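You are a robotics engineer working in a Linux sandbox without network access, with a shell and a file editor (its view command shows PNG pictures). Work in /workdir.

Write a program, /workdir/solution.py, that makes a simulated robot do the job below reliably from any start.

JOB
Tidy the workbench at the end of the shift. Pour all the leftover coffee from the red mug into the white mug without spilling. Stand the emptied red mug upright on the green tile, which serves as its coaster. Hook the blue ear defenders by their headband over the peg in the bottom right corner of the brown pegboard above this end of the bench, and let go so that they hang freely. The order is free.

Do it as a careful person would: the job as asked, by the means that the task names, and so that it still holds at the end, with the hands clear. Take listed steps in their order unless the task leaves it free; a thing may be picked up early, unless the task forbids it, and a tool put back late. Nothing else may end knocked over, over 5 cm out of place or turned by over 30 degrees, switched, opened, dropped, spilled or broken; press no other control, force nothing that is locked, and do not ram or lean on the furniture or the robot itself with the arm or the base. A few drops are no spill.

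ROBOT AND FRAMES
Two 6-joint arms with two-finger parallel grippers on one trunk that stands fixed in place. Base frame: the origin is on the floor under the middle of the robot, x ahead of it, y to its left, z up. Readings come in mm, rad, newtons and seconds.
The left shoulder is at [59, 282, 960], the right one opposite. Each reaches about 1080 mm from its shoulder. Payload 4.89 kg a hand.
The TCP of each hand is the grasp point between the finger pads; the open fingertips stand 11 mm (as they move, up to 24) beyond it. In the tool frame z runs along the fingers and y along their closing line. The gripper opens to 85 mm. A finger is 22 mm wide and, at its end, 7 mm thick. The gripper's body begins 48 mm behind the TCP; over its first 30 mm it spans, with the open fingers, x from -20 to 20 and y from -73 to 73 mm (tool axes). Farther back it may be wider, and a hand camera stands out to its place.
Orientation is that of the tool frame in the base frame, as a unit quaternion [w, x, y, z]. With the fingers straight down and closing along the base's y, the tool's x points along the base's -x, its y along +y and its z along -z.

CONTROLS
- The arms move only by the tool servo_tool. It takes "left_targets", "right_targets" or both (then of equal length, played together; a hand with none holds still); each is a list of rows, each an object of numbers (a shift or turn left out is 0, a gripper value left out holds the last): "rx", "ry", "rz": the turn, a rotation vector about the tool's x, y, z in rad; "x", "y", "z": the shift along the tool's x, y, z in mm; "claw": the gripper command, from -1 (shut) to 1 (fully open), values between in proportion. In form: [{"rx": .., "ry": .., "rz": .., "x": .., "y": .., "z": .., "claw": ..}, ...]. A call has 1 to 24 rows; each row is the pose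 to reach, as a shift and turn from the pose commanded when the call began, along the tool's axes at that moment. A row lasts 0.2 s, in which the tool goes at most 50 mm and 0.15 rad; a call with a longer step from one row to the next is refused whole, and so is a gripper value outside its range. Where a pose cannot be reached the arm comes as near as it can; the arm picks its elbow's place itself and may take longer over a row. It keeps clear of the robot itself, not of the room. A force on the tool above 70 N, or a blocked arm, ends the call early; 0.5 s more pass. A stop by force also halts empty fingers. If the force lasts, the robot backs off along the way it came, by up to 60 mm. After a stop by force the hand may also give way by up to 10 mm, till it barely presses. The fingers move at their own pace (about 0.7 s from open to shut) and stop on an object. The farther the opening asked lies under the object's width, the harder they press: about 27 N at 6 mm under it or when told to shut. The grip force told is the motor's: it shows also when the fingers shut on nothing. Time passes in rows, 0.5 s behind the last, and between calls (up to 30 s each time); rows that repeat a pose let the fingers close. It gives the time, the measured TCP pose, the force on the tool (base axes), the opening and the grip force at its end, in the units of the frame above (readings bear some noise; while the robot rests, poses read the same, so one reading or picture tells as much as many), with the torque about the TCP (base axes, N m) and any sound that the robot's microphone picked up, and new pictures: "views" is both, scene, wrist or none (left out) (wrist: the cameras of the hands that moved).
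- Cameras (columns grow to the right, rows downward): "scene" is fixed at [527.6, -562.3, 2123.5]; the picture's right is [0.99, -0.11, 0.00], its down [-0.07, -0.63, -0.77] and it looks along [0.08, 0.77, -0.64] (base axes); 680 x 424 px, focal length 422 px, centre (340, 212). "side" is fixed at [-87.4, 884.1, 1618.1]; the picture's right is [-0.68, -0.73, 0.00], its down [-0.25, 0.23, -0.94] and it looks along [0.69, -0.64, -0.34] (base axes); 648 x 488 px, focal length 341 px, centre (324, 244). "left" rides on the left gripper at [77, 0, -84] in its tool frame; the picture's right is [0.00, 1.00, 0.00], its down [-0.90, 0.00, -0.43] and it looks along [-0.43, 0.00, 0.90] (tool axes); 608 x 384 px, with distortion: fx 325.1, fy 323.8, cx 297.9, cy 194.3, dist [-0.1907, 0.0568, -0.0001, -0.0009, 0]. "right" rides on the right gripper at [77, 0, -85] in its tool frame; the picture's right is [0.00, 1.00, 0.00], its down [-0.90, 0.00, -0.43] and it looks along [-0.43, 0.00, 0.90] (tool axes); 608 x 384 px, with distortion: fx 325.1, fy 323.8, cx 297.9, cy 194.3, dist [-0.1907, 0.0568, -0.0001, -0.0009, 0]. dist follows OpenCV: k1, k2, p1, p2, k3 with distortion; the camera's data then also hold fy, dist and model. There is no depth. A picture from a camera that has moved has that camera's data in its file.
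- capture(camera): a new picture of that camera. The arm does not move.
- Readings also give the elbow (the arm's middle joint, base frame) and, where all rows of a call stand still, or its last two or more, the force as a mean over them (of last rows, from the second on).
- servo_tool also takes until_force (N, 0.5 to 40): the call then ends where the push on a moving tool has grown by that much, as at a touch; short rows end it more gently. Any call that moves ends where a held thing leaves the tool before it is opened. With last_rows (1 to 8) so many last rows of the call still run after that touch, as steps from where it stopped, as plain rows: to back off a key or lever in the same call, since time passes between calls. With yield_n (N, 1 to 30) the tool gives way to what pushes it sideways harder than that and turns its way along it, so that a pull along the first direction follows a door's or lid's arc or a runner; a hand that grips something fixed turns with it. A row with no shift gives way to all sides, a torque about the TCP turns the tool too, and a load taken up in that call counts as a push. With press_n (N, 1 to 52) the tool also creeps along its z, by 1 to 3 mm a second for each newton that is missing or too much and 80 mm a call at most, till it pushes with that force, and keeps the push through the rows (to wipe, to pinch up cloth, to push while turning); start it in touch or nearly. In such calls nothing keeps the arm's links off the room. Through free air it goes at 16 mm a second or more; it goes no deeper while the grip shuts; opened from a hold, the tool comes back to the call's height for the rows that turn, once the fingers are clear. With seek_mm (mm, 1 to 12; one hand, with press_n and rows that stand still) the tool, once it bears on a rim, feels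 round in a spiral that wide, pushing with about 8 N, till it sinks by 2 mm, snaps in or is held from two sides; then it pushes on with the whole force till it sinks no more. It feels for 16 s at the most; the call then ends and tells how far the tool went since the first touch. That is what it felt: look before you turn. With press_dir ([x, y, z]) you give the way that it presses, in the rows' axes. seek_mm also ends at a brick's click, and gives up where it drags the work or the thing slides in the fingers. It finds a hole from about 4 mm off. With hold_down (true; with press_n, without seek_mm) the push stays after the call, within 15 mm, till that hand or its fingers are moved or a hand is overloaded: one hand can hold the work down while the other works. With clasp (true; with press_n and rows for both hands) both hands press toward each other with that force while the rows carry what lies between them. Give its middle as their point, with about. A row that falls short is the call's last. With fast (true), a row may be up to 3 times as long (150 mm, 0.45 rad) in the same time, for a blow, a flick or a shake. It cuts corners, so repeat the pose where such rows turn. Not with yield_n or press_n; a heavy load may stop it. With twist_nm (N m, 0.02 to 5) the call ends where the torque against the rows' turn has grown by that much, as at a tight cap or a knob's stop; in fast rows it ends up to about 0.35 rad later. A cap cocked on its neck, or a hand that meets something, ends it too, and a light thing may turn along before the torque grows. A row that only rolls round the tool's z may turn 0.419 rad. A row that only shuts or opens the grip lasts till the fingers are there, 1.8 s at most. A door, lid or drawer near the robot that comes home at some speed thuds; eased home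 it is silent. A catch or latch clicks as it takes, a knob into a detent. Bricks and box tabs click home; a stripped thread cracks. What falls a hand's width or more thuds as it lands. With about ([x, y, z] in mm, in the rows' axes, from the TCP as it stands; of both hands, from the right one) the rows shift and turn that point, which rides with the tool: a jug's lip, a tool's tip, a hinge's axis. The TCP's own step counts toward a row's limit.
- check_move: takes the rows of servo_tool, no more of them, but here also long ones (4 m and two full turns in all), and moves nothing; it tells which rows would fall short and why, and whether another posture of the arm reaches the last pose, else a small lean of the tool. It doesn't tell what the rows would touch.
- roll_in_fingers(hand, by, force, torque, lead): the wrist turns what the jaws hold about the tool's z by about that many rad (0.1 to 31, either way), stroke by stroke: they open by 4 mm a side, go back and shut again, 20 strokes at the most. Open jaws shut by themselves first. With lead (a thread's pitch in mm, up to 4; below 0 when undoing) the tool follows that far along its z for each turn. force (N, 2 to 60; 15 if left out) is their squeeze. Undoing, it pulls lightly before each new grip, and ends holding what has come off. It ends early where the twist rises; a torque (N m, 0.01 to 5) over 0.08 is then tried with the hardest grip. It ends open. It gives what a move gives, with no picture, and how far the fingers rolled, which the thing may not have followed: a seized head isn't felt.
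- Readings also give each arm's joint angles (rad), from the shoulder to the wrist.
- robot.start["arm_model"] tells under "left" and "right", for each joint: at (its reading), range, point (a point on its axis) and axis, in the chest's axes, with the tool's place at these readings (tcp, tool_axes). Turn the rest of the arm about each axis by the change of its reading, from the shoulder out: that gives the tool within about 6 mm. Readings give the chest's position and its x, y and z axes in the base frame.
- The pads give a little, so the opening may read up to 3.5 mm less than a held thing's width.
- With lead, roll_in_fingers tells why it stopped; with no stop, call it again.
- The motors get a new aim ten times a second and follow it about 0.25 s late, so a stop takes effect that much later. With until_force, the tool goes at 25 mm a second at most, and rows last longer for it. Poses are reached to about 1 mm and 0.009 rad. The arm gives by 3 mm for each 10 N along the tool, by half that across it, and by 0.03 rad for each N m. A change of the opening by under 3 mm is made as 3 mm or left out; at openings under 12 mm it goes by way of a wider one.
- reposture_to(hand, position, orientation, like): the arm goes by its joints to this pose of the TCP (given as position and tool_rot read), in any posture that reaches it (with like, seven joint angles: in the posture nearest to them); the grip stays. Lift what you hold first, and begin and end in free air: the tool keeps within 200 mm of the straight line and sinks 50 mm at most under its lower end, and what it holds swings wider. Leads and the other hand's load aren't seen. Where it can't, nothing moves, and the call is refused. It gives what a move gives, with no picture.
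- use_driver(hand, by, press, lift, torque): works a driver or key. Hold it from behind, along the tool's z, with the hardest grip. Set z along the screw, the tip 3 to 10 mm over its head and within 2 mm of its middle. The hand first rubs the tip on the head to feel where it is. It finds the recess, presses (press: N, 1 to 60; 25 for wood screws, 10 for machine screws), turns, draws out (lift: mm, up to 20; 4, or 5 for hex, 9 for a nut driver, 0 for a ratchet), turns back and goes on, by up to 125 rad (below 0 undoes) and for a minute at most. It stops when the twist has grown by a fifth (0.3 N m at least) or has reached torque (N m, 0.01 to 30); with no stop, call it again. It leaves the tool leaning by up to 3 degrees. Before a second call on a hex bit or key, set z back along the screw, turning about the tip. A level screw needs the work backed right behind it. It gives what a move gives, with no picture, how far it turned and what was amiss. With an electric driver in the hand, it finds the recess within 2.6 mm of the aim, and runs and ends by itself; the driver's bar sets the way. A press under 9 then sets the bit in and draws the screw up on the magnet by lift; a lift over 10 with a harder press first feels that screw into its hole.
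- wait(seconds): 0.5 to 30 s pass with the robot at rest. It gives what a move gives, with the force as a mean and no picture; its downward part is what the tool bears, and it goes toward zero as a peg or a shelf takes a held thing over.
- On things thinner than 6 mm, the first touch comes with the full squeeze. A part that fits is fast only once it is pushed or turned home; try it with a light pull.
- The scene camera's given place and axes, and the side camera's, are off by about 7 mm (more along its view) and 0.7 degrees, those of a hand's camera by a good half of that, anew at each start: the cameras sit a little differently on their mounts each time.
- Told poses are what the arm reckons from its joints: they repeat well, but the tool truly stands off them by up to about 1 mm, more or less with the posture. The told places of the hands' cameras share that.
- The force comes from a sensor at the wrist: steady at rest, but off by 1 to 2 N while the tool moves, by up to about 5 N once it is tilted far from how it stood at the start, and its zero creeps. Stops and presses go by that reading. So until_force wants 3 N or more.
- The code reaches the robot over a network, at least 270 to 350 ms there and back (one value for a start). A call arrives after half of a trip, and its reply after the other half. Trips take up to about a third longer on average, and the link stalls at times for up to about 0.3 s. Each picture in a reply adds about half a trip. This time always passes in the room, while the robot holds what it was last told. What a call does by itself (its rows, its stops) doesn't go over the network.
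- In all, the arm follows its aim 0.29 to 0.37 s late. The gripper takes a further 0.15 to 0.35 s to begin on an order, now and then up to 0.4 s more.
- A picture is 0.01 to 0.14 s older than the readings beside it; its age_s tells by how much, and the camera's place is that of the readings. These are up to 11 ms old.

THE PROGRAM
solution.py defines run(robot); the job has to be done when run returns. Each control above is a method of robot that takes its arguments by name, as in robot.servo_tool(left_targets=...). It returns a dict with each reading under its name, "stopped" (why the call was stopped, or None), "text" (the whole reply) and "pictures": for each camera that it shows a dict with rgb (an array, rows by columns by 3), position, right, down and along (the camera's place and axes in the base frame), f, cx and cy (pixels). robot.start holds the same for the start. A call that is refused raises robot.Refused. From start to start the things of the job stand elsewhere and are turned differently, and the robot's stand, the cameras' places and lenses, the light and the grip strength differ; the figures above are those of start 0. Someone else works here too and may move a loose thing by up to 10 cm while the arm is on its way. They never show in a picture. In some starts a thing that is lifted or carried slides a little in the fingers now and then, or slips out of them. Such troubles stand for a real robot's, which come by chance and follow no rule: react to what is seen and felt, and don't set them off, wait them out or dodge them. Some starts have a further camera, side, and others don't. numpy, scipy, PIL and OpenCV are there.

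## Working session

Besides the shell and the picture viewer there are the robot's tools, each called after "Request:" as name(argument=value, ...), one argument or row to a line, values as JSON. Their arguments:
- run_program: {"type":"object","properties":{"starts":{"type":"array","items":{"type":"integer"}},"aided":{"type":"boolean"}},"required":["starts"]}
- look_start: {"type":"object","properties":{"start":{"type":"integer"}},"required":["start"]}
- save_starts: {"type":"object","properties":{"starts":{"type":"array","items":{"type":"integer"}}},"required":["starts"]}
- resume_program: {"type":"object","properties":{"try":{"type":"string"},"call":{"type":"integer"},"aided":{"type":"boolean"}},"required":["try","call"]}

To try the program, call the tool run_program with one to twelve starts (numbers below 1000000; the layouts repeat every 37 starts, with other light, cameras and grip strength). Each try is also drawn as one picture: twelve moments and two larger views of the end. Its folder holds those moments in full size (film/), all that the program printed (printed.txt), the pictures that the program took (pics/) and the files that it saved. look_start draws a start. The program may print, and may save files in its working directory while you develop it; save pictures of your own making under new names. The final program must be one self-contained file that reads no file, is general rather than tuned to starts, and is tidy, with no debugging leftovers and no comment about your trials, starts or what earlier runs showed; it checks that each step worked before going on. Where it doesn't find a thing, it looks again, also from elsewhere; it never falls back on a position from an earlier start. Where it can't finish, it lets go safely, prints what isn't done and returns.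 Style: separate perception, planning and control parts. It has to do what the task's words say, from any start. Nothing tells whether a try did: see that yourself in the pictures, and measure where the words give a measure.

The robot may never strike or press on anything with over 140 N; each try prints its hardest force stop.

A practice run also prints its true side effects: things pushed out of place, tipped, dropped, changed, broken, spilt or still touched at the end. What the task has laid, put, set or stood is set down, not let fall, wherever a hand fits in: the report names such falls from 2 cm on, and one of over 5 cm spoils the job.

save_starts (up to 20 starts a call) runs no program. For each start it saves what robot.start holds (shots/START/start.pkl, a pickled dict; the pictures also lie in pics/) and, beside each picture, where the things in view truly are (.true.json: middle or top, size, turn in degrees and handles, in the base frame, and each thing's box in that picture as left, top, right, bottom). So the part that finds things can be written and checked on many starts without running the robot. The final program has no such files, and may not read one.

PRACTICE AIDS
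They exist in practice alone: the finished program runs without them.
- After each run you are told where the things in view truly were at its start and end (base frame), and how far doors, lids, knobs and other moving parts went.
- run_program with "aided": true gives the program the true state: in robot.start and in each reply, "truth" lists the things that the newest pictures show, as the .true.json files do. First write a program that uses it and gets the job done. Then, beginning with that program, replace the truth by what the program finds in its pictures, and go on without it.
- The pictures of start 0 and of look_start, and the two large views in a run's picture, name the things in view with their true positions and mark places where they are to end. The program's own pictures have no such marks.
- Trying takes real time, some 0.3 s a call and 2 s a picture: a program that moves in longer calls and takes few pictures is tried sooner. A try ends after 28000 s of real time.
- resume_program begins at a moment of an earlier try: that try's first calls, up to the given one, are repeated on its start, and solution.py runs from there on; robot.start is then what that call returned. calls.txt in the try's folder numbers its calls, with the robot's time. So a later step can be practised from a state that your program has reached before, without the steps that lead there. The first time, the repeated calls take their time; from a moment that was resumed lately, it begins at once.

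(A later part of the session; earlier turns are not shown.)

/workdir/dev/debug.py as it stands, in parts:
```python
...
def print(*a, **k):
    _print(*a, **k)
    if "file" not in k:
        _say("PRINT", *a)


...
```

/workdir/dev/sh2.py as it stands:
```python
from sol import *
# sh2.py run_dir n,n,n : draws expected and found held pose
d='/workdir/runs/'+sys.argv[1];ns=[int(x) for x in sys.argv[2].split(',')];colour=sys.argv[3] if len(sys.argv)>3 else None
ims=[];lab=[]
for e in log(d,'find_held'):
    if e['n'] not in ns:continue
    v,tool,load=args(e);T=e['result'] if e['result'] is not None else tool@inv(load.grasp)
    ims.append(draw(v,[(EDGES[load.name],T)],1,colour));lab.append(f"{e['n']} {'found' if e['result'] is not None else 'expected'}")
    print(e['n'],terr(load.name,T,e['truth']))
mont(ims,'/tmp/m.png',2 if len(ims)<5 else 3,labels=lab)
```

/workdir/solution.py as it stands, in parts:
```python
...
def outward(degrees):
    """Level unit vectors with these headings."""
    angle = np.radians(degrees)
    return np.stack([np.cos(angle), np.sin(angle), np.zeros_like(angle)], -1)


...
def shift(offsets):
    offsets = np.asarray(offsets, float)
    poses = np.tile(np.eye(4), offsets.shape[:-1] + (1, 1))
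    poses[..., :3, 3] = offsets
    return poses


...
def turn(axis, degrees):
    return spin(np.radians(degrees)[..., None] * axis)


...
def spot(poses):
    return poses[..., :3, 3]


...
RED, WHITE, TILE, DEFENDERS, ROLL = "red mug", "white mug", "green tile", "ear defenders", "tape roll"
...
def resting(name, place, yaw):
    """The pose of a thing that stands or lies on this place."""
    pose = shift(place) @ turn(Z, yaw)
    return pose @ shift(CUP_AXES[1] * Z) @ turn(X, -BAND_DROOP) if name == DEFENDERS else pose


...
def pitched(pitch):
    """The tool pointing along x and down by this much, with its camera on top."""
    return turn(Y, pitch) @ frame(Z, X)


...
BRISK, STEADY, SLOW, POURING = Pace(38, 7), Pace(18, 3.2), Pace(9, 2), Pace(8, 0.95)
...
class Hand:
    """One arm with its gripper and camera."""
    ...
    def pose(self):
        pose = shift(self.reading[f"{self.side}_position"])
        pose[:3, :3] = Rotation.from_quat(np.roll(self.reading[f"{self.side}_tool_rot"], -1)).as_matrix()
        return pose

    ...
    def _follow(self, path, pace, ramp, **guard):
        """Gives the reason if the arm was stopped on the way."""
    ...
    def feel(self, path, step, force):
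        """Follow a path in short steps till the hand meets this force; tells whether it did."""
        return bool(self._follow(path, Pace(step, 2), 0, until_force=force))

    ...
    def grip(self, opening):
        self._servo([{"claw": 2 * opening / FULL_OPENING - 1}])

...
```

```bash
cd /workdir/runs; cut -c1-200 019_start19/trace.txt | sed -n '/pick_to_pour/,$p' | head -100
```

```text
[175s #70] go right pick_to_pour [ 328.4 -254.   997.5] at [-3.6 -1.2 49.4] z [0.89, 0.29, -0.34] plan 0.4s
[179s #72] find red mug [ 388.2 -260.2  860. ] yaw -24 1.00 ERR [1.1 2.2 0.5] yaw 0 tilt 0 0.2s
[182s #74] find red mug [ 388.2 -260.5  860. ] yaw -24 1.00 ERR [1.1 1.9 0.5] yaw 0 tilt 0 0.2s
[186s #75]    {'until_force': 5} [383.9, -260.0, 908.9] F [-1.9, 0.6, 0.2] w 85.1 None
[188s #76]    {} [383.7, -260.0, 909.0] F [-1.2, 1.4, 1.8] w 77.5 None
[193s #78] find_held red mug 1.00 d [-36.2  -0.    4.9] rot [ 0.  -0.4 -0. ] ERR [0.1 2.  1.2] yaw 3 tilt 0 0.1s
[193s #78] PRINT Trying again: the red mug has slid too far down in the fingers.
[193s #78] go right put_back [ 390.8 -260.8 1062.7] at [ 388.2 -260.5  860. ] z [0.0, 0.0, 1.0] plan 0.3s
[201s #81] find_held red mug 1.00 d [-0.  -0.  -0.1] rot [ 0.  -0.1 -0. ] ERR [0.1 2.6 1.8] yaw 3 tilt 0 0.1s
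[207s #83]    {'until_force': 4} [391.1, -261.1, 947.1] F [-0.9, 1.2, -3.2] w 78.7 stopped in row 9 (right hand): the force on the tool changed by as much as was asked; the commanded pose now l
[207s #84] find_held red mug 1.00 d [-0.3 -0.  -1.2] rot [ 0.  -0.8 -0. ] ERR [0.6 2.7 1.4] yaw 3 tilt 0 0.1s
[209s #85]    {} [391.0, -260.6, 947.1] F [-1.3, 0.8, 0.4] w 85.1 None
[212s #86] go right approach_flip [ 575.2  -63.  1353.6] at [ 575.2  -63.  1353.6] z [0.36, 0.92, 0.14] plan 0.2s
[220s #88]    reposture {'hand': 'right', 'position': [399.5191561669937, -63.003239451301795, 1285.2767554878371], 'orientation': [-0.4706250715165179, 0.3119826354485403, 0.687910759629763, 0.456023
[220s #88] go right look_down [ 779.2 -326.8 1114.6] at [ 779.2 -326.8 1114.6] z [-0.06, 0.33, -0.94] plan 0.2s
[224s #90] find white mug [ 769.8 -283.5  860. ] yaw 138 0.95 ERR [-0.9  1.8  0.5] yaw 1 tilt 0 0.2s
[224s #90] go right look_down [ 432.2 -260.5 1114.6] at [ 432.2 -260.5 1114.6] z [-0.33, 0.0, -0.94] plan 0.2s
[229s #92] find red mug [ 388.8 -260.4  860. ] yaw -27 1.00 ERR [ 1.3 -0.8  0.5] yaw -0 tilt 0 0.2s
[229s #92] go right approach_flip [ 399.5  -63.  1285.3] at [ 399.5  -63.  1285.3] z [-0.36, 0.92, -0.14] plan 0.2s
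[238s #94]    reposture {'hand': 'right', 'position': [575.1884642259196, -63.003239451301795, 1353.5733934261968], 'orientation': [-0.3119826354485403, 0.4706250715165179, 0.45602375379387633, 0.6879
[238s #94] go right look_down [ 305.2 -260.4 1101.2] at [ 305.2 -260.4 1101.2] z [0.52, -0.0, -0.85] plan 0.2s
[244s #96] find red mug [ 389.6 -258.   860. ] yaw -27 1.00 ERR [2.1 1.6 0.5] yaw -0 tilt 0 0.2s
[244s #96] find white mug None  0.0s
[246s #97]    {} [304.8, -260.6, 1102.0] F [0.7, 0.7, 0.6] w 85.1 None
[246s #97] go right pick_to_pour [ 329.6 -248.5  997.5] at [-3.6 -1.2 49.4] z [0.89, 0.29, -0.34] plan 0.4s
[249s #99] find red mug [ 389.2 -258.5  860. ] yaw -27 1.00 ERR [1.7 1.1 0.5] yaw -0 tilt 0 0.2s
[252s #101] find red mug [ 389.2 -258.5  860. ] yaw -27 0.99 ERR [1.7 1.1 0.5] yaw -0 tilt 0 0.2s
[256s #102]    {'until_force': 5} [385.5, -257.9, 908.8] F [-1.1, 0.9, 0.2] w 85.1 None
[259s #103]    {} [385.2, -258.3, 909.2] F [-1.4, 1.2, 0.4] w 77.5 None
[263s #105] find_held red mug 1.00 d [-47.7   0.2   5.7] rot [-0.  -0.4  0. ] ERR [1.2 3.6 0.9] yaw 9 tilt 0 0.1s
[263s #105] PRINT Trying again: the red mug has slid too far down in the fingers.
[263s #105] go right put_back [ 395.7 -259.6 1074. ] at [ 389.2 -258.5  860. ] z [0.0, 0.0, 1.0] plan 0.3s
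[275s #109] find_held red mug 1.00 d [-4.4  0.   2.7] rot [-0.   1.2  0. ] ERR [1.3 3.7 1.3] yaw 8 tilt 2 0.1s
[281s #111]    {'until_force': 4} [396.6, -259.7, 962.5] F [-0.8, 1.0, -3.3] w 77.5 stopped in row 9 (right hand): the force on the tool changed by as much as was asked; the commanded pose now l
[281s #112] find_held red mug 0.99 d [-0.2  0.  -0.8] rot [-0.  -0.5 -0. ] ERR [0.7 3.4 1.1] yaw 8 tilt 0 0.1s
[283s #113]    {} [396.7, -259.7, 963.0] F [-0.9, 1.4, 0.0] w 85.1 None
[286s #114] go right approach_flip [ 575.2  -63.  1353.6] at [ 575.2  -63.  1353.6] z [0.36, 0.92, 0.14] plan 0.2s
[293s #116]    reposture {'hand': 'right', 'position': [399.5191561669937, -63.003239451301795, 1285.2767554878371], 'orientation': [-0.4706250715165179, 0.3119826354485403, 0.687910759629763, 0.45602
[293s #116] go right look_down [ 777.5 -326.9 1114.6] at [ 777.5 -326.9 1114.6] z [-0.06, 0.33, -0.94] plan 0.2s
[298s #118] find white mug [ 770.  -283.5  860. ] yaw 138 0.95 ERR [-0.7  1.9  0.5] yaw 1 tilt 0 0.2s
[298s #118] go right look_down [ 433.3 -258.5 1114.6] at [ 433.3 -258.5 1114.6] z [-0.33, 0.0, -0.94] plan 0.2s
[303s #120] find red mug [ 389.8 -258.5  860. ] yaw -33 1.00 ERR [1.3 0.4 0.5] yaw 2 tilt 0 0.2s
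[303s #120] go right approach_flip [ 399.5  -63.  1285.3] at [ 399.5  -63.  1285.3] z [-0.36, 0.92, -0.14] plan 0.2s
[312s #122]    reposture {'hand': 'right', 'position': [575.1884642259196, -63.003239451301795, 1353.5733934261968], 'orientation': [-0.3119826354485403, 0.4706250715165179, 0.45602375379387633, 0.687
[312s #122] go right look_down [ 306.2 -258.5 1101.2] at [ 306.2 -258.5 1101.2] z [0.52, -0.0, -0.85] plan 0.2s
[318s #124] find red mug [ 390.8 -257.   860. ] yaw -36 0.99 ERR [1.7 1.1 0.5] yaw -1 tilt 0 0.2s
[318s #124] find white mug None  0.0s
[319s #125]    {} [306.5, -258.0, 1101.1] F [0.2, 0.8, 0.3] w 85.1 None
[319s #125] go right pick_to_pour [ 330.  -255.9  997.5] at [-3.1 -2.2 49.4] z [0.77, 0.54, -0.34] plan 0.4s
[323s #127] find red mug [ 390.6 -257.   860. ] yaw -36 1.00 ERR [1.5 1.1 0.5] yaw -1 tilt 0 0.2s
[326s #129] find red mug [ 390.1 -257.4  860. ] yaw -36 1.00 ERR [1.  0.7 0.5] yaw -1 tilt 0 0.2s
[329s #130]    {'until_force': 5} [372.2, -257.1, 931.0] F [-1.0, 1.4, 1.3] w 85.1 None
[329s #130] PRINT Trying again: the right arm fell short of its aim.
[332s #131] go right approach_flip [ 575.2  -63.  1353.6] at [ 575.2  -63.  1353.6] z [0.36, 0.92, 0.14] plan 0.1s
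[339s #133]    reposture {'hand': 'right', 'position': [399.5191561669937, -63.003239451301795, 1285.2767554878371], 'orientation': [-0.4706250715165179, 0.3119826354485403, 0.687910759629763, 0.45602
[339s #133] go right look_down [ 777.7 -326.9 1114.6] at [ 777.7 -326.9 1114.6] z [-0.06, 0.33, -0.94] plan 0.2s
[344s #135] find white mug [ 770.2 -283.6  860. ] yaw 138 0.94 ERR [-0.6  1.8  0.5] yaw 1 tilt 0 0.2s
[344s #135] go right look_down [ 434.1 -257.4 1114.6] at [ 434.1 -257.4 1114.6] z [-0.33, 0.0, -0.94] plan 0.3s
[349s #137] find red mug [ 389.7 -258.8  860. ] yaw -33 1.00 ERR [1.2 0.1 0.5] yaw 2 tilt 0 0.2s
[349s #137] go right approach_flip [ 399.5  -63.  1285.3] at [ 399.5  -63.  1285.3] z [-0.36, 0.92, -0.14] plan 0.2s
[358s #139]    reposture {'hand': 'right', 'position': [575.1884642259196, -63.003239451301795, 1353.5733934261968], 'orientation': [-0.3119826354485403, 0.4706250715165179, 0.45602375379387633, 0.687
[358s #139] go right look_down [ 306.1 -258.8 1101.2] at [ 306.1 -258.8 1101.2] z [0.52, -0.0, -0.85] plan 0.2s
[363s #141] find red mug [ 390.8 -256.7  860. ] yaw -36 1.00 ERR [1.7 1.4 0.5] yaw -1 tilt 0 0.2s
[363s #141] find white mug None  0.0s
[365s #142]    {} [306.0, -258.7, 1101.1] F [0.5, 0.3, 0.7] w 85.1 None
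[365s #142] go right pick_to_pour [ 330.  -255.7  997.5] at [-3.1 -2.2 49.4] z [0.77, 0.54, -0.34] plan 0.4s
[368s #144] find red mug [ 390.2 -257.2  860. ] yaw -36 1.00 ERR [1.1 0.9 0.5] yaw -1 tilt 0 0.2s
[371s #146] find red mug [ 390.2 -257.4  860. ] yaw -36 1.00 ERR [1.2 0.7 0.5] yaw -1 tilt 0 0.2s
[375s #147]    {'until_force': 5} [377.3, -257.4, 923.8] F [-0.6, 1.3, 1.3] w 85.1 None
[376s #148]    {} [377.3, -257.4, 923.8] F [-0.9, 1.1, 0.9] w 85.1 None
[380s #149] PRINT Trying again: the grasp of the red mug missed.
[380s #149] go right approach_flip [ 575.2  -63.  1353.6] at [ 575.2  -63.  1353.6] z [0.36, 0.92, 0.14] plan 0.1s
[387s #151]    reposture {'hand': 'right', 'position': [399.5191561669937, -63.003239451301795, 1285.2767554878371], 'orientation': [-0.4706250715165179, 0.3119826354485403, 0.687910759629763, 0.45602
[387s #151] go right look_down [ 777.8 -327.  1114.6] at [ 777.8 -327.  1114.6] z [-0.06, 0.33, -0.94] plan 0.2s
[391s #153] find white mug [ 769.9 -283.2  860. ] yaw 138 0.95 ERR [-0.8  2.2  0.5] yaw 1 tilt 0 0.2s
[391s #153] go right look_down [ 434.3 -257.4 1114.6] at [ 434.3 -257.4 1114.6] z [-0.33, 0.0, -0.94] plan 0.2s
[396s #155] find red mug [ 389.8 -258.9  860. ] yaw -33 1.00 ERR [1.3 0.1 0.5] yaw 2 tilt 0 0.2s
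[396s #155] go right approach_flip [ 399.5  -63.  1285.3] at [ 399.5  -63.  1285.3] z [-0.36, 0.92, -0.14] plan 0.2s
[406s #157]    reposture {'hand': 'right', 'position': [575.1884642259196, -63.003239451301795, 1353.5733934261968], 'orientation': [-0.3119826354485403, 0.4706250715165179, 0.45602375379387633, 0.687
[406s #157] go right look_down [ 306.2 -258.9 1101.2] at [ 306.2 -258.9 1101.2] z [0.52, -0.0, -0.85] plan 0.2s
[411s #159] find red mug [ 390.3 -256.7  860. ] yaw -36 1.00 ERR [1.3 1.4 0.5] yaw -1 tilt 0 0.2s
[411s #159] find white mug None  0.0s
[412s #160]    {} [306.1, -258.4, 1101.7] F [0.8, 1.0, 0.5] w 85.1 None
[412s #160] go right pick_to_pour [ 329.6 -255.7  997.5] at [-3.1 -2.2 49.4] z [0.77, 0.54, -0.34] plan 0.4s
[416s #162] find red mug [ 390.3 -257.1  860. ] yaw -36 1.00 ERR [1.2 1.  0.5] yaw -1 tilt 0 0.2s
[418s #164] find red mug [ 390.2 -257.2  860. ] yaw -36 1.00 ERR [1.2 0.9 0.5] yaw -1 tilt 0 0.2s
[421s #165]    {'until_force': 5} [366.6, -256.7, 940.4] F [-0.9, 1.5, 0.5] w 85.1 None
[421s #165] PRINT Trying again: the right arm fell short of its aim.
[425s #166] go right approach_flip [ 575.2  -63.  1353.6] at [ 575.2  -63.  1353.6] z [0.36, 0.92, 0.14] plan 0.1s
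[431s #168]    reposture {'hand': 'right', 'position': [399.5191561669937, -63.003239451301795, 1285.2767554878371], 'orientation': [-0.4706250715165179, 0.3119826354485403, 0.687910759629763, 0.45602
[431s #168] go right look_down [ 777.6 -326.6 1114.6] at [ 777.6 -326.6 1114.6] z [-0.06, 0.33, -0.94] plan 0.2s
[436s #170] find white mug [ 770.1 -283.3  860. ] yaw 138 0.95 ERR [-0.6  2.1  0.5] yaw 1 tilt 0 0.2s
[436s #170] go right look_down [ 434.3 -257.2 1114.6] at [ 434.3 -257.2 1114.6] z [-0.33, 0.0, -0.94] plan 0.2s
[441s #172] find red mug [ 389.7 -258.6  860. ] yaw -33 1.00 ERR [1.2 0.3 0.5] yaw 2 tilt 0 0.2s
[441s #172] go right approach_flip [ 399.5  -63.  1285.3] at [ 399.5  -63.  1285.3] z [-0.36, 0.92, -0.14] plan 0.2s
[450s #174]    reposture {'hand': 'right', 'position': [575.1884642259196, -63.003239451301795, 1353.5733934261968], 'orientation': [-0.3119826354485403, 0.4706250715165179, 0.45602375379387633, 0.687
[450s #174] go right look_down [ 306.1 -258.6 1101.2] at [ 306.1 -258.6 1101.2] z [0.52, -0.0, -0.85] plan 0.1s
[455s #176] find red mug [ 390.5 -256.7  860. ] yaw -36 1.00 ERR [1.5 1.5 0.5] yaw -1 tilt 0 0.1s
[455s #176] find white mug None  0.0s
[457s #177]    {} [306.3, -256.4, 1100.0] F [0.0, -0.1, 0.6] w 85.1 None
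```

```bash
cd /workdir/runs; for d in 01[2-7]_start2; do echo "== $d"; wc -l $d/printed.txt; cut -c1-170 $d/printed.txt | head -60; done; tail -45 017_start2/solution.py
```

```text
== 012_start2
17 012_start2/printed.txt
start 155.8 [423.1, 99.8, 925.8] F [0.2, -0.5, 0.0] M [0.06, 0.22, 0.03] w 77.2 g 29.8 (array([ 0.7,  0.4, 64.7]), array([ 0.,  0., 99.])) None
lift 158.3 [422.7, 100.1, 940.8] F [0.3, -0.9, -0.5] M [0.13, 0.1, -0.03] w 77.5 g 27.7 (array([ 3. ,  3.4, 80.1]), array([-0.2, -0. , 99. ])) None
lift 160.2 [422.4, 99.4, 955.2] F [0.3, -0.6, -5.0] M [0.06, 0.14, 0.02] w 77.5 g 29.5 (array([ 3. ,  3.4, 80.1]), array([-0.2,  0. , 99. ])) None
lift 162.2 [422.7, 99.5, 970.9] F [0.4, -0.2, -4.7] M [-0.01, 0.13, 0.03] w 77.5 g 30.0 (array([ 3. ,  3.4, 80.1]), array([-0.2, -0. , 99. ])) None
lift 164.2 [422.5, 100.0, 985.7] F [0.1, -0.3, -5.0] M [0.02, 0.11, 0.02] w 77.5 g 30.2 (array([ 3. ,  3.3, 80.1]), array([-0.2,  0. , 99. ])) None
lift 166.2 [423.1, 99.5, 1000.5] F [0.0, 0.1, -4.6] M [-0.04, 0.09, 0.05] w 77.5 g 29.5 (array([ 3. ,  3.3, 80.1]), array([-0.2,  0. , 99. ])) None
lift 168.3 [422.9, 99.2, 1015.7] F [0.4, -0.4, -4.8] M [0.02, 0.15, 0.02] w 77.5 g 29.5 (array([ 3. ,  3.3, 80.1]), array([-0.2,  0. , 99. ])) None
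lift 170.3 [422.3, 99.4, 1030.0] F [0.2, -0.1, -4.7] M [-0.01, 0.1, 0.02] w 77.5 g 30.0 (array([ 3. ,  3.3, 80.1]), array([-0.2,  0. , 99. ])) None
lift 172.4 [422.6, 99.4, 1045.6] F [0.1, -0.8, -5.4] M [0.09, 0.14, -0.01] w 77.5 g 29.9 (array([ 3. ,  3.3, 80.1]), array([-0.2,  0. , 99. ])) None
hold 174.9 [422.5, 99.5, 1045.6] F [-0.2, -0.5, -5.4] M [0.06, 0.11, -0.01] w 77.5 g 30.1 (array([ 3. ,  3.3, 80.1]), array([-0.2,  0. , 99. ])) None
hold 177.3 [422.5, 99.5, 1045.6] F [-0.2, -0.6, -5.6] M [0.08, 0.12, -0.01] w 77.5 g 29.8 (array([ 2.9,  3.3, 80.1]), array([-0.2,  0. , 99. ])) None
hold 179.7 [422.5, 99.5, 1045.6] F [0.3, -0.5, -5.4] M [0.06, 0.16, 0.01] w 77.5 g 29.7 (array([ 2.9,  3.3, 80.1]), array([-0.2,  0. , 99. ])) None
hold 182.1 [422.5, 99.5, 1045.6] F [-0.1, -0.8, -5.4] M [0.09, 0.11, -0.02] w 77.5 g 29.5 (array([ 2.9,  3.3, 80.1]), array([-0.2,  0. , 99. ])) None
hold 184.5 [422.5, 99.5, 1045.6] F [0.0, -0.9, -5.7] M [0.12, 0.15, -0.02] w 77.5 g 29.9 (array([ 2.9,  3.3, 80.1]), array([-0.2,  0. , 99. ])) None
hold 187.1 [422.5, 99.5, 1045.6] F [0.0, -0.7, -5.3] M [0.08, 0.12, -0.01] w 77.5 g 30.0 (array([ 2.9,  3.3, 80.1]), array([-0.2,  0. , 99. ])) None
hold 189.5 [422.5, 99.5, 1045.6] F [0.1, -0.7, -5.3] M [0.09, 0.13, -0.01] w 77.5 g 30.0 (array([ 2.9,  3.3, 80.1]), array([-0.2,  0. , 99. ])) None
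hold 192.0 [422.5, 99.5, 1045.6] F [-0.1, -0.9, -5.4] M [0.11, 0.11, -0.03] w 77.5 g 29.4 (array([ 2.9,  3.3, 80.1]), array([-0.2,  0. , 99. ])) None
== 013_start2
23 013_start2/printed.txt
start 160.7 [422.3, 99.6, 1043.0] F [0.1, -0.2, -5.0] M [0.01, 0.1, 0.03] w 77.2 g 29.8 (array([ 0.6,  0.3, 64.5]), array([-0. ,  0.1, 99. ])) None
carry 163.3 [434.5, 108.0, 1051.3] F [-0.5, -0.6, -4.9] M [0.03, 0.01, -0.02] w 77.2 g 29.2 (array([ 0.6,  0.3, 64.5]), array([-0. ,  0.1, 99. ])) None
carry 165.3 [446.9, 115.6, 1059.5] F [-0.1, -0.5, -4.9] M [0.04, 0.05, 0.0] w 77.2 g 29.3 (array([ 0.6,  0.3, 64.5]), array([-0. ,  0.1, 99. ])) None
carry 167.3 [458.1, 124.2, 1067.7] F [0.1, -1.0, -4.4] M [0.07, 0.07, -0.02] w 77.2 g 29.8 (array([ 0.7,  0.3, 64.6]), array([-0. ,  0.1, 99. ])) None
carry 169.2 [470.5, 131.8, 1075.4] F [-0.5, -0.6, -4.7] M [0.03, 0.01, -0.01] w 77.2 g 30.0 (array([ 0.7,  0.3, 64.6]), array([-0. ,  0.1, 99. ])) None
carry 171.2 [482.8, 139.7, 1083.5] F [-0.2, -0.6, -5.0] M [0.06, 0.07, -0.01] w 77.2 g 29.3 (array([ 0.7,  0.3, 64.6]), array([-0. ,  0.1, 99. ])) None
carry 173.1 [494.9, 147.8, 1091.8] F [-0.3, -0.3, -5.0] M [0.01, 0.06, 0.0] w 77.2 g 29.5 (array([ 0.5,  0.1, 70.3]), array([-0. ,  0.1, 99. ])) None
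carry 175.1 [506.2, 155.9, 1100.0] F [-0.2, -0.6, -5.0] M [0.03, 0.06, -0.01] w 77.2 g 30.3 (array([ 0.5,  0.1, 70.3]), array([ 0. ,  0.1, 99. ])) None
carry 177.0 [518.5, 163.9, 1107.8] F [0.1, -0.7, -5.2] M [0.06, 0.12, 0.0] w 77.2 g 29.8 (array([ 0.5,  0.1, 70.2]), array([-0. ,  0.1, 99. ])) None
carry 179.1 [518.5, 183.8, 1107.7] F [0.0, -0.8, -4.9] M [0.07, 0.09, -0.01] w 77.2 g 29.7 (array([ 0.5,  0.1, 70.3]), array([-0. ,  0.1, 99. ])) None
carry 181.3 [518.9, 204.0, 1107.5] F [-0.2, -1.6, -5.0] M [0.17, 0.06, -0.06] w 77.2 g 29.7 (array([ 0.5,  0.1, 70.3]), array([ 0. ,  0.1, 99. ])) None
carry 183.4 [518.7, 223.8, 1107.6] F [-0.1, -1.2, -4.8] M [0.12, 0.06, -0.06] w 77.2 g 30.0 (array([ 0.5,  0.1, 70.3]), array([-0. ,  0.1, 99. ])) None
carry 185.5 [518.3, 244.1, 1108.0] F [0.3, -1.7, -4.9] M [0.17, 0.11, -0.06] w 77.2 g 29.4 (array([ 0.5,  0.1, 70.3]), array([ 0. ,  0.1, 99. ])) None
carry 187.7 [518.9, 224.1, 1107.8] F [0.0, -0.1, -5.0] M [-0.01, 0.12, 0.03] w 77.2 g 30.3 (array([ 0.5,  0.1, 70.3]), array([-0. ,  0.1, 99. ])) None
carry 189.8 [518.4, 203.7, 1107.9] F [0.3, -0.2, -4.4] M [-0.02, 0.09, 0.04] w 77.2 g 30.2 (array([ 0.5,  0.1, 70.3]), array([-0. ,  0.1, 99. ])) None
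carry 192.1 [519.2, 184.1, 1108.3] F [-0.3, -0.7, -4.8] M [0.04, 0.05, -0.02] w 77.2 g 29.0 (array([ 0.5,  0.1, 70.3]), array([-0. ,  0.1, 99. ])) None
carry 194.2 [518.6, 163.4, 1108.5] F [0.0, 0.3, -5.2] M [-0.05, 0.1, 0.06] w 77.2 g 29.6 (array([ 0.5,  0.1, 70.3]), array([-0. ,  0.1, 99. ])) None
carry 196.3 [518.5, 183.9, 1108.1] F [0.0, -0.7, -4.7] M [0.06, 0.06, 0.0] w 77.2 g 29.7 (array([ 0.5,  0.1, 70.3]), array([-0. ,  0.1, 99. ])) None
carry 198.4 [518.2, 204.0, 1107.7] F [0.0, -1.2, -4.8] M [0.09, 0.08, -0.04] w 77.2 g 30.3 (array([ 0.5,  0.1, 70.3]), array([ 0. ,  0.1, 99. ])) None
carry 200.6 [519.1, 224.1, 1108.0] F [-0.3, -0.7, -4.7] M [0.06, 0.03, -0.02] w 77.2 g 29.6 (array([ 0.4,  0. , 73.7]), array([-0. ,  0.1, 99. ])) None
carry 202.8 [518.4, 244.0, 1108.0] F [-0.2, -1.0, -4.9] M [0.1, 0.05, -0.04] w 77.2 g 29.8 (array([ 0.4,  0. , 73.6]), array([ 0. ,  0.1, 99. ])) None
carry 204.9 [519.3, 223.8, 1107.8] F [0.4, -0.6, -4.7] M [0.04, 0.11, 0.02] w 77.2 g 29.6 (array([ 0.4,  0. , 73.7]), array([-0. ,  0.1, 99. ])) None
carry 207.1 [518.4, 204.3, 1107.7] F [0.2, 0.2, -4.9] M [-0.07, 0.13, 0.07] w 77.2 g 29.7 (array([ 0.4,  0. , 73.7]), array([ 0. ,  0.1, 99. ])) None
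== 014_start2
4 014_start2/printed.txt
start 155.8 [423.1, 99.8, 925.8] F [0.2, -0.5, 0.0] w 77.2 (array([ 0.5,  0.1, 64.5]), array([ 0., -0., 99.])) None
lift 161.6 [422.6, 99.4, 1043.4] F [0.4, -0.5, -4.9] w 77.2 (array([ 0.5,  0.2, 64.5]), array([-0.1,  0. , 99. ])) None
carry 165.8 [495.2, 165.8, 1092.8] F [0.1, -0.3, -1.5] w 66.0 None stopped in row 11 (left hand): the held thing left the tool; the commanded pose is now the measured one
carry 167.1 [495.3, 165.9, 1092.7] F [-0.2, -0.6, -1.6] w 0.0 None stopped in row 1 (left hand): the held thing left the tool; the commanded pose is now the measured one
== 015_start2
12 015_start2/printed.txt
start 155.8 [423.1, 99.8, 925.8] F [0.2, -0.5, 0.0] w 77.2 (array([ 0.5,  0.1, 64.5]), array([ 0., -0., 99.])) None
lift 161.6 [422.6, 99.4, 1043.4] F [0.4, -0.5, -4.9] w 77.2 (array([ 0.5,  0.2, 64.5]), array([-0.1,  0. , 99. ])) None
carry 165.4 [495.5, 165.8, 1092.4] F [0.0, -0.4, -4.9] w 77.2 (array([ 0.3, -0.1, 72.8]), array([-0.,  0., 99.])) None
carry 169.0 [595.2, 165.7, 1092.8] F [-0.8, -0.4, -4.4] w 77.2 (array([ 0.3, -0.1, 72.8]), array([-0.,  0., 99.])) None
carry 172.5 [495.3, 165.4, 1092.5] F [0.2, -0.1, -4.9] w 77.2 (array([ 0.3, -0.1, 72.8]), array([-0. ,  0.1, 99. ])) None
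carry 176.1 [595.0, 165.8, 1093.6] F [-0.1, -0.2, -4.9] w 77.5 (array([ 0.1, -0.3, 79.8]), array([-0. ,  0.1, 99. ])) None
carry 179.6 [495.8, 165.4, 1092.8] F [0.5, -0.6, -5.1] w 77.5 (array([ 0. , -0.4, 79.8]), array([-0. ,  0.1, 99. ])) None
carry 183.2 [596.1, 165.7, 1093.1] F [-0.7, -0.6, -4.9] w 77.5 (array([ 0. , -0.4, 79.8]), array([-0.,  0., 99.])) None
carry 186.9 [495.5, 165.9, 1092.8] F [0.8, -0.5, -4.3] w 77.5 (array([ 0. , -0.4, 79.8]), array([-0. ,  0.1, 99. ])) None
carry 190.5 [595.2, 165.4, 1092.9] F [-0.7, -0.2, -5.5] w 77.5 (array([ 0. , -0.4, 79.8]), array([-0.,  0., 99.])) None
carry 194.0 [495.5, 165.2, 1092.8] F [0.5, -0.5, -5.2] w 77.5 (array([ 0. , -0.4, 79.8]), array([-0.,  0., 99.])) None
carry 197.5 [595.5, 165.6, 1093.2] F [-0.3, -0.6, -5.3] w 77.5 (array([ 0. , -0.4, 79.8]), array([-0.,  0., 99.])) None
== 016_start2
12 016_start2/printed.txt
0 ['t13 slide 3.9'] [426.2  99.2 860. ]
1 ['t16 slide 4.2'] [428.2  98.8 860. ]
2 [] [429.3  99.  860. ]
3 ['t10 slide 5.2'] [430.6  98.8 860. ]
4 ['t13 slide 2.8'] [432.7  97.7 860. ]
5 [] [432.1  98.8 860. ]
6 ['t3 slide 1.6', 't19 slide 3.0'] [432.9  98.8 860. ]
7 ['t6 slide 6.5', 't9 slide 3.9'] [436.   97.8 860. ]
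8 ['t13 slide 4.8'] [438.6  96.8 860. ]
9 [] [437.4  96.7 860. ]
10 [] [439.1  95.8 860. ]
11 ['t3 slide 4.7'] [440.3  95.1 860. ]
== 017_start2
12 017_start2/printed.txt
0 ['t7 slide 4.8'] [425.7  98.4 860. ]
1 ['t6 slide 6.7'] [429.1  98.4 860. ]
2 ['t9 slide 6.5'] [431.6  97.  860. ]
3 ['t3 slide 27.0'] [431.7  98.  860. ]
4 [] [431.2  98.6 860. ]
5 [] [430.7  99.1 860. ]
6 ['t6 slide 6.5', 't13 slide 4.8'] [433.7  98.1 860. ]
7 ['t3 slide 8.1'] [436.5  95.9 860. ]
8 ['t6 slide 6.6'] [438.6  94.9 860. ]
9 ['t9 slide 2.6', 't16 slide 5.4'] [441.9  93.6 860. ]
10 ['t3 slide 1.5', 't10 slide 4.0'] [443.3  93.8 860. ]
11 ['t3 slide 5.7'] [445.4  93.  860. ]

def attempt(times, step, *arguments):
    """Run a step that the job can go on without; tells whether it worked."""
    try:
        retried(times, step, *arguments)
    except Setback as setback:
        print(f"Giving up on this step: {setback}.")
        return False
    return True


def run(robot):
    job = Job(robot)
    if attempt(2, job.find_workplace):
        attempt(1, job.survey, [RED, WHITE, TILE, DEFENDERS])
        attempt(4, job.hang_defenders)
        attempt(4, job.empty_and_stand_mug)
        attempt(2, job.finish)
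    print(f"Not done: {'; '.join(job.to_do)}." if job.to_do else "All done.")

np.set_printoptions(precision=1,suppress=True,linewidth=200)
CORR=np.array([[0.9999988435392191, 0.0015208287954639906, -3.857518288377698e-17, -2.7500255880695477], [-0.0015208287954609227, 0.9999988435392186, -4.6571919348097363e-17, 0.27505082850461804], [-1.4078120319010193e-16, -2.03955340384988e-17, 1.0, 6.516542571503749], [0.0, 0.0, 0.0, 1.0]])
LOAD=Load('red mug',np.array([[0.5214230072377593, 0.7854921170704493, 0.33334693870398024, 0.08009112530670848], [0.6650330718103943, -0.6188604800662769, 0.4180223912789458, -0.11457004220505951], [0.5346485396235199, 0.0037202462715120177, -0.8450663280749725, 65.70000000000005], [0.0, 0.0, 0.0, 1.0]]))
def run(robot):
    robot.start["pictures"]=robot.capture(camera="left")["pictures"]
    h=Hand(robot,"left");h.correction=CORR;grasp=LOAD.grasp;mug=h.pose@inv(grasp)
    for cycle in range(12):
        load=Load(RED,inv(mug)@h.pose);t0=h.reading["time_s"];out=[];base=h.pose
        for i in range(6):
            goal=shift([70*(i%2),0,55])@base
            st=h._follow(goal,SLOW if i==0 else STEADY,4)
            v,tool=h.view();r=find_held(v,tool,load) if h.opening>70 else None
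            if r is None: out.append(f"t{h.reading['time_s']-t0:.0f} LOST w{h.opening}");break
            new=Load(RED,inv(r)@tool);d=norm(spot(new.grasp)-spot(load.grasp));load=new
            if d>1.5: out.append(f"t{h.reading['time_s']-t0:.0f} slide {d:.1f}")
        if r is not None:
            h._follow(shift([0,0,45])@base,STEADY,4)
            h._follow(mug@load.grasp,SLOW,4)
        h.grip(85)
        h._follow(shift(15*Z)@h.pose,SLOW,4);h._follow(mug_approach(mug,grasp)[0],STEADY,4)
        v,tool=h.view();m=find(v,RED,spot(mug)*[1,1,0]+860*Z+lattice(120,60),mug)
        print(cycle,out,None if m is None else spot(m))
        if m is None:break
        mug=shift(spot(m)-spot(mug))@mug
        h._follow(mug_approach(mug,grasp),Pace(12,2),4);h.grip(0)
```

```bash
cd /workdir/runs; for d in 018_* 019_*; do echo "== $d"; grep -E "go .* pick_to_pour|find_held (red|None)|still_there|   \{\} " $d/trace.txt | sed -n '/pick_to_pour/,$p' | python3 -c "
import sys,re
o=[]
for l in sys.stdin:
    if 'pick_to_pour' in l:o.append('\n PICK')
    elif 'still' in l:o.append('S'+l.split()[4])
    elif 'None' in l and 'find_held' in l:o.append('None')
    elif 'find_held' in l:
        m=re.search(r'\[(\d+)s.* d \[(.*?)\]',l);v=[float(x) for x in m.group(2).split()];o.append('%s:%.0f'%(m.group(1),sum(x*x for x in v)**.5))
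    else:o.append('w'+re.search(r' w (\S+)',l).group(1))
print(' '.join(o))"; done; cd ../dev; python3 sh2.py 019_start34 $(grep "find_held None" ../runs/019_start34/trace.txt | head -4 | sed 's/.*#\([0-9]*\)\].*/\1/' | paste -sd,)
```

```text
== 018_start0

 PICK w76.5 None None None None None None None None None None w85.1
== 018_start5

 PICK w76.4 187:2 193:0 197:0 200:0 206:0 212:0 218:0 224:0 241:0 249:0 w85.2
== 019_start0

 PICK w76.5 151:2 157:1 161:0 S0.95 165:0 S0.92 171:0 176:1 182:0 188:0 206:1 215:0 221:1 w85.1
== 019_start19

 PICK w77.5 193:37 201:0 207:1 w85.1 w85.1 
 PICK w77.5 263:48 275:5 281:1 w85.1 w85.1 
 PICK w85.1 
 PICK w85.1 w85.1 
 PICK w85.1 
 PICK w85.1
== 019_start2

 PICK w77.5 w28.1 w85.2
== 019_start3

 PICK w76.7 196:2 201:0 206:1 S0.79 209:0 S0.47 215:0 220:0 226:0 232:0 250:3 258:7 264:0 w85.1
== 019_start32

 PICK w76.8 178:2 186:0 190:0 S1.00 194:0 S0.65 199:0 205:0 210:0 216:0 234:0 242:0 248:0 w85.1
== 019_start34

 PICK w75.9 207:2 213:0 218:0 S1.00 222:0 S1.00 227:0 233:0 None 253:1 259:0 w85.3 w85.3 
 PICK w75.9 315:2 321:0 325:1 S1.00 329:0 S1.00 335:0 340:0 None 360:1 366:0 w85.3 w85.3 
 PICK w76.4 422:2 428:0 432:0 S1.00 436:0 S1.00 442:0 447:0 None 468:1 474:1 w85.3 w85.3 
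 PICK w76.4 530:2 536:0 540:1 S1.00 544:1 S1.00 549:0 555:0 None 576:1 582:0 w85.3 w85.3 
 PICK w76.4 636:2 642:0 647:1 S1.00 650:0 S1.00 656:0 662:0 None 682:1 688:0 w85.3 w85.3 
 PICK w75.9 744:2 750:0 754:0 S1.00 758:0 S1.00 764:0 769:0 None 790:1 796:0 w85.3
== 019_start36

 PICK w77.5 154:2 159:0 164:0 S0.72 168:0 S0.30 179:0 186:0 w85.1 w85.1 
 PICK w77.9 244:3 250:0 254:0 S0.78 258:0 S0.40 270:0 276:1 w85.1 w85.1 
 PICK w77.9 334:3 340:0 345:0 S0.78 349:0 S0.42 360:0 366:0 w85.1 w85.1 
 PICK w77.9 424:3 430:0 434:0 S0.76 438:0 S0.32 449:0 456:1 w85.1 w85.1 
 PICK w77.9 513:3 518:0 523:0 S0.80 527:0 S0.42 538:0 545:1 w85.1 w85.1 
 PICK w77.9 602:3 608:0 613:0 S0.79 617:0 S0.42 628:0 634:0 w85.1
== 019_start8

95 ERR [ 0.7 -1.1  0.9] yaw 1 dtilt 1
135 ERR [ 0.7 -0.5  0.1] yaw 1 dtilt 0
175 ERR [ 1.  -0.6  0.9] yaw 0 dtilt -0
215 ERR [ 0.3 -1.1  0.1] yaw 0 dtilt -0
```

View /tmp/m.png

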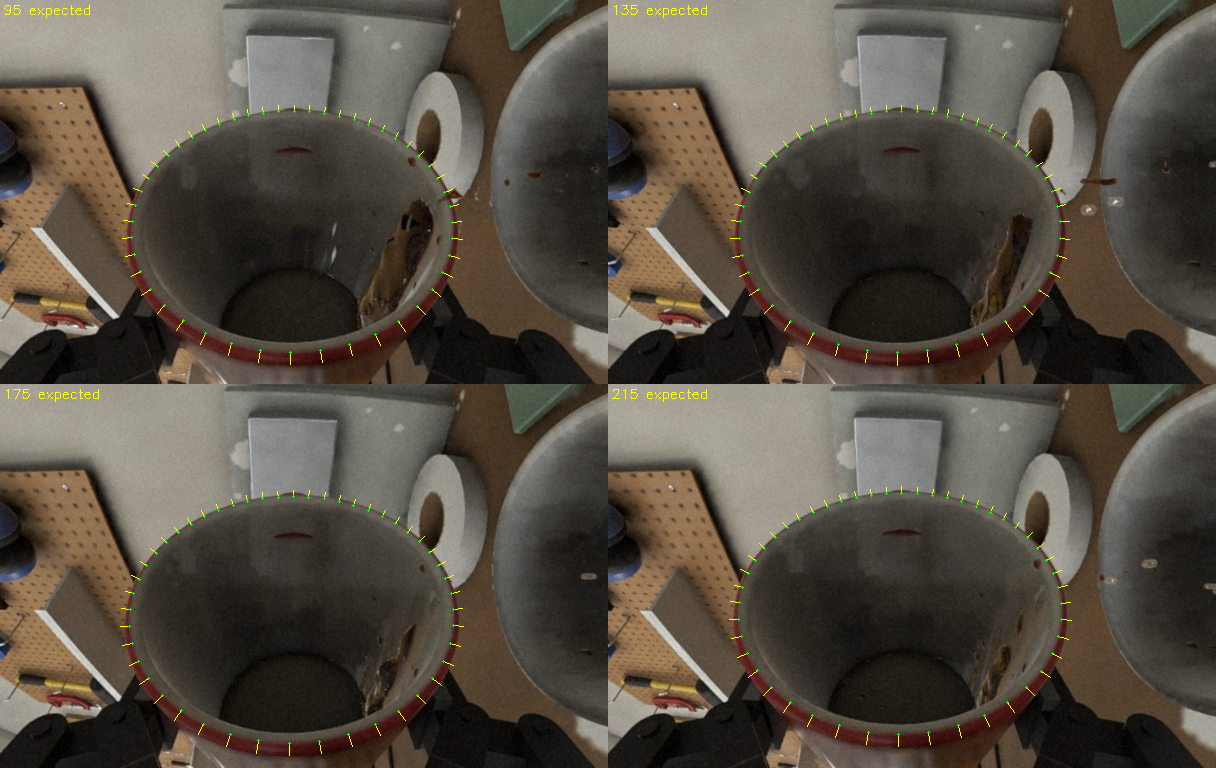

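View /workdir/runs/019_start2/film.png

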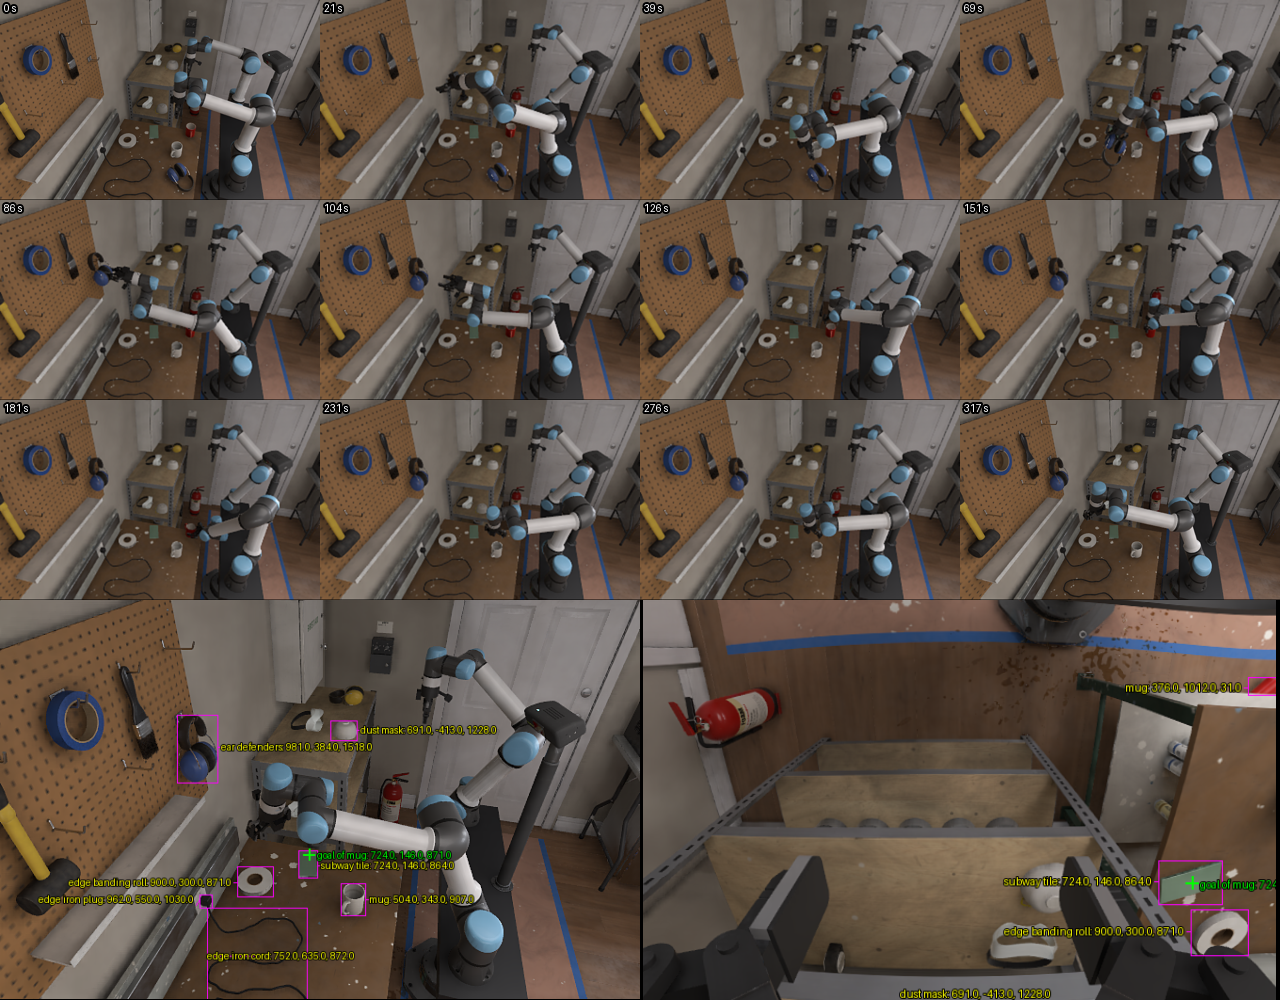

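```bash
cd /workdir/dev; cat mkexp.py; sed -n 70,80p ../runs/019_start19/calls.txt; cat > exp4.py <<'EOF'
np.set_printoptions(precision=1,suppress=True,linewidth=200)
def true_mug(r,near):
    ms=[t for t in r.get("truth",[]) if t["name"]=="mug"]
    if not ms:return None
    return min(ms,key=lambda t:norm(np.array(t["centre"])-near))
def run(robot):
    side=SIDE
    robot.start["pictures"]=robot.capture(camera=side)["pictures"]
    h=Hand(robot,side);base=h.pose
    def state(tag):
        r=robot.capture(camera=side);t=true_mug(r,spot(h.pose))
        return f"{tag} z{h.pose[2,3]-base[2,3]:.0f} mug{np.array(t['centre'])-[0,0,907]} t{t['tilt']} Fz{h.reading[side+'_contact_force'][2]} w{h.opening} g{h.reading[side+'_grip_force']}"
    for cycle in range(14):
        h._follow(shift(38*Z)@base,SLOW,4)
        print(cycle,state("lift"),flush=True)
        h.feel(shift(-3*Z)@base,4,4)
        h.grip(85);h._follow(base,SLOW,4);h.grip(0)
EOF
cat parts/[0-9]_*.py > ../solution.py; echo 'SIDE="right"' >> ../solution.py; cat exp4.py >> ../solution.py
```

```text
from sol import *
# mkexp.py run_dir n_of_find_held body.py : builds ../solution.py with the state of that moment
d='/workdir/runs/'+sys.argv[1];n=int(sys.argv[2])
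L=log(d);corr=[e['result'] for e in L if e['f']=='camera_correction' and e['result'] is not None][-1]
e=[e for e in L if e['f']=='find_held' and e['n']>=n][0];l=args(e)[2]
src=''.join(open(f).read() for f in PARTS)
src+=f"\nnp.set_printoptions(precision=1,suppress=True,linewidth=200)\nCORR=np.array({corr.tolist()})\nLOAD=Load({l.name!r},np.array({l.grasp.tolist()}))\n"+open(sys.argv[3]).read()
open('/workdir/solution.py','w').write(src)
70 175.3 s servo_tool
71 178.7 s servo_tool
72 179.0 s capture
73 181.5 s servo_tool
74 181.8 s capture
75 185.8 s servo_tool
76 188.2 s servo_tool
77 192.8 s servo_tool
78 193.1 s capture
79 198.2 s servo_tool
80 200.8 s servo_tool
```

Request:
resume_program(
  try="019_start19",
  call=76,
  aided=true,
)

```text
start 19: the program ran to its end; ended at 351 s after 85 calls; force stops 0; side effects: mug red is still touched; picture: runs/020_start19/film.png
truly, at the start (base frame, mm): mug middle [371.0, -272.0, 907.0], turned -145.0 degrees; mug middle [757.0, -273.0, 907.0], turned 137.0 degrees; subway tile middle [496.0, -367.0, 864.0], turned -64.0 degrees; ear defenders middle [582.0, -67.0, 901.0], turned -7.0 degrees; bottom right south pegboard hook top [973.0, -504.0, 1602.0], turned -135.0 degrees
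truly, at the end (base frame, mm): mug middle [405.0, -271.0, 908.0], turned -32.0 degrees; mug middle [757.0, -273.0, 907.0], turned 137.0 degrees; subway tile middle [496.0, -367.0, 864.0], turned -64.0 degrees; ear defenders middle [965.0, -496.0, 1518.0], turned -135.0 degrees; bottom right south pegboard hook top [973.0, -504.0, 1602.0], turned -135.0 degrees
0 lift z38 mug[ 399. -270.    5.] t1 Fz-3.7 w77.5 g43.5
1 lift z38 mug[ 398. -270.    1.] t0 Fz-3.8 w77.9 g42.6
2 lift z38 mug[ 399. -270.   38.] t1 Fz-3.6 w76.4 g43.4
3 lift z38 mug[ 399. -270.   39.] t0 Fz-3.3 w76.0 g43.6
4 lift z38 mug[ 399. -270.   38.] t0 Fz-3.1 w76.0 g43.4
5 lift z38 mug[ 399. -270.   38.] t1 Fz-3.3 w76.0 g42.9
6 lift z38 mug[ 402. -270.   39.] t0 Fz-3.2 w76.0 g43.7
7 lift z38 mug[ 401. -271.   38.] t1 Fz-3.2 w76.4 g43.6
8 lift z38 mug[ 402. -271.   38.] t1 Fz-3.2 w76.4 g43.2
9 lift z38 mug[ 402. -271.   38.] t0 Fz-3.1 w76.4 g43.6
10 lift z38 mug[ 404. -270.   39.] t1 Fz-3.6 w76.0 g43.6
11 lift z38 mug[ 404. -271.   39.] t0 Fz-3.5 w76.0 g43.4
12 lift z38 mug[ 404. -271.   38.] t0 Fz-3.3 w76.4 g43.8
13 lift z38 mug[ 405. -271.   39.] t0 Fz-3.7 w76.0 g43.5
```

```bash
cd /workdir/dev; cat > exp4.py <<'EOF'
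np.set_printoptions(precision=1,suppress=True,linewidth=200)
def true_mug(r,near):
    ms=[t for t in r.get("truth",[]) if t["name"]=="mug"]
    if not ms:return None
    return min(ms,key=lambda t:norm(np.array(t["centre"])-near))
def run(robot):
    side=SIDE
    robot.start["pictures"]=robot.capture(camera=side)["pictures"]
    h=Hand(robot,side);base=h.pose
    def mug():
        r=robot.capture(camera=side);t=true_mug(r,spot(h.pose))
        return resting(RED,np.array(t['centre'])-18.5*outward(t['yaw'])-47.5*Z,t['yaw']),t
    m,t=mug()
    for cycle,off in enumerate(OFFS):
        h.grip(85)
        h._follow(m@turn(Z,off)@shift(48*Z)@pitched(20)@shift(-4*Z),SLOW,4);base=h.pose;h.grip(0);w=h.opening
        h._follow(shift(38*Z)@base,SLOW,4)
        m2,t2=mug()
        print(cycle,'off',off,'w',w,'->',h.opening,'slide %.0f'%(38-(m2[2,3]-m[2,3])),'turn',t2['yaw']-t['yaw'],'tilt',t2['tilt'],flush=True)
        h.feel(shift(-3*Z)@base,4,4)
        m,t=mug();m[2,3]=860
EOF
cat parts/[0-9]_*.py > ../solution.py; echo 'SIDE="right";OFFS=[25,25,25,18,18,15,12,9,6,3,0,-3,-6,-9,-12,18,18,21]' >> ../solution.py; cat exp4.py >> ../solution.py
```

```text
(no output)
```

Request:
resume_program(
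  try="019_start19",
  call=75,
  aided=true,
)

```text
start 19: the program ran to its end; ended at 417 s after 128 calls; force stops 0; side effects: mug red is still touched; picture: runs/021_start19/film.png
truly, at the start (base frame, mm): mug middle [371.0, -272.0, 907.0], turned -145.0 degrees; mug middle [757.0, -273.0, 907.0], turned 137.0 degrees; subway tile middle [496.0, -367.0, 864.0], turned -64.0 degrees; ear defenders middle [582.0, -67.0, 901.0], turned -7.0 degrees; bottom right south pegboard hook top [973.0, -504.0, 1602.0], turned -135.0 degrees
truly, at the end (base frame, mm): mug middle [400.0, -285.0, 908.0], turned -37.0 degrees; mug middle [757.0, -273.0, 907.0], turned 137.0 degrees; subway tile middle [496.0, -367.0, 864.0], turned -64.0 degrees; ear defenders middle [965.0, -496.0, 1518.0], turned -135.0 degrees; bottom right south pegboard hook top [973.0, -504.0, 1602.0], turned -135.0 degrees
0 off 25 w 77.1 -> 77.5 slide 32 turn -4.0 tilt 0
1 off 25 w 76.4 -> 77.9 slide 38 turn 0.0 tilt 0
2 off 25 w 76.0 -> 76.0 slide 0 turn -1.0 tilt 0
3 off 18 w 77.5 -> 77.5 slide 0 turn -1.0 tilt 0
4 off 18 w 77.5 -> 77.5 slide 0 turn -1.0 tilt 0
5 off 15 w 77.9 -> 77.9 slide 0 turn 0.0 tilt 0
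6 off 12 w 77.9 -> 77.9 slide 0 turn 0.0 tilt 0
7 off 9 w 77.9 -> 77.9 slide 0 turn 0.0 tilt 0
8 off 6 w 77.5 -> 77.5 slide -0 turn 0.0 tilt 0
9 off 3 w 77.1 -> 77.1 slide -0 turn 0.0 tilt 0
10 off 0 w 76.4 -> 76.4 slide 0 turn 0.0 tilt 0
11 off -3 w 76.8 -> 76.8 slide 0 turn -1.0 tilt 0
12 off -6 w 77.5 -> 76.8 slide 0 turn -3.0 tilt 0
13 off -9 w 77.9 -> 77.9 slide 0 turn -1.0 tilt 0
14 off -12 w 77.9 -> 77.9 slide 0 turn 1.0 tilt 0
15 off 18 w 77.5 -> 77.5 slide 0 turn 0.0 tilt 0
16 off 18 w 77.5 -> 77.5 slide 2 turn -1.0 tilt 0
17 off 21 w 77.1 -> 77.1 slide 0 turn -1.0 tilt 0
```

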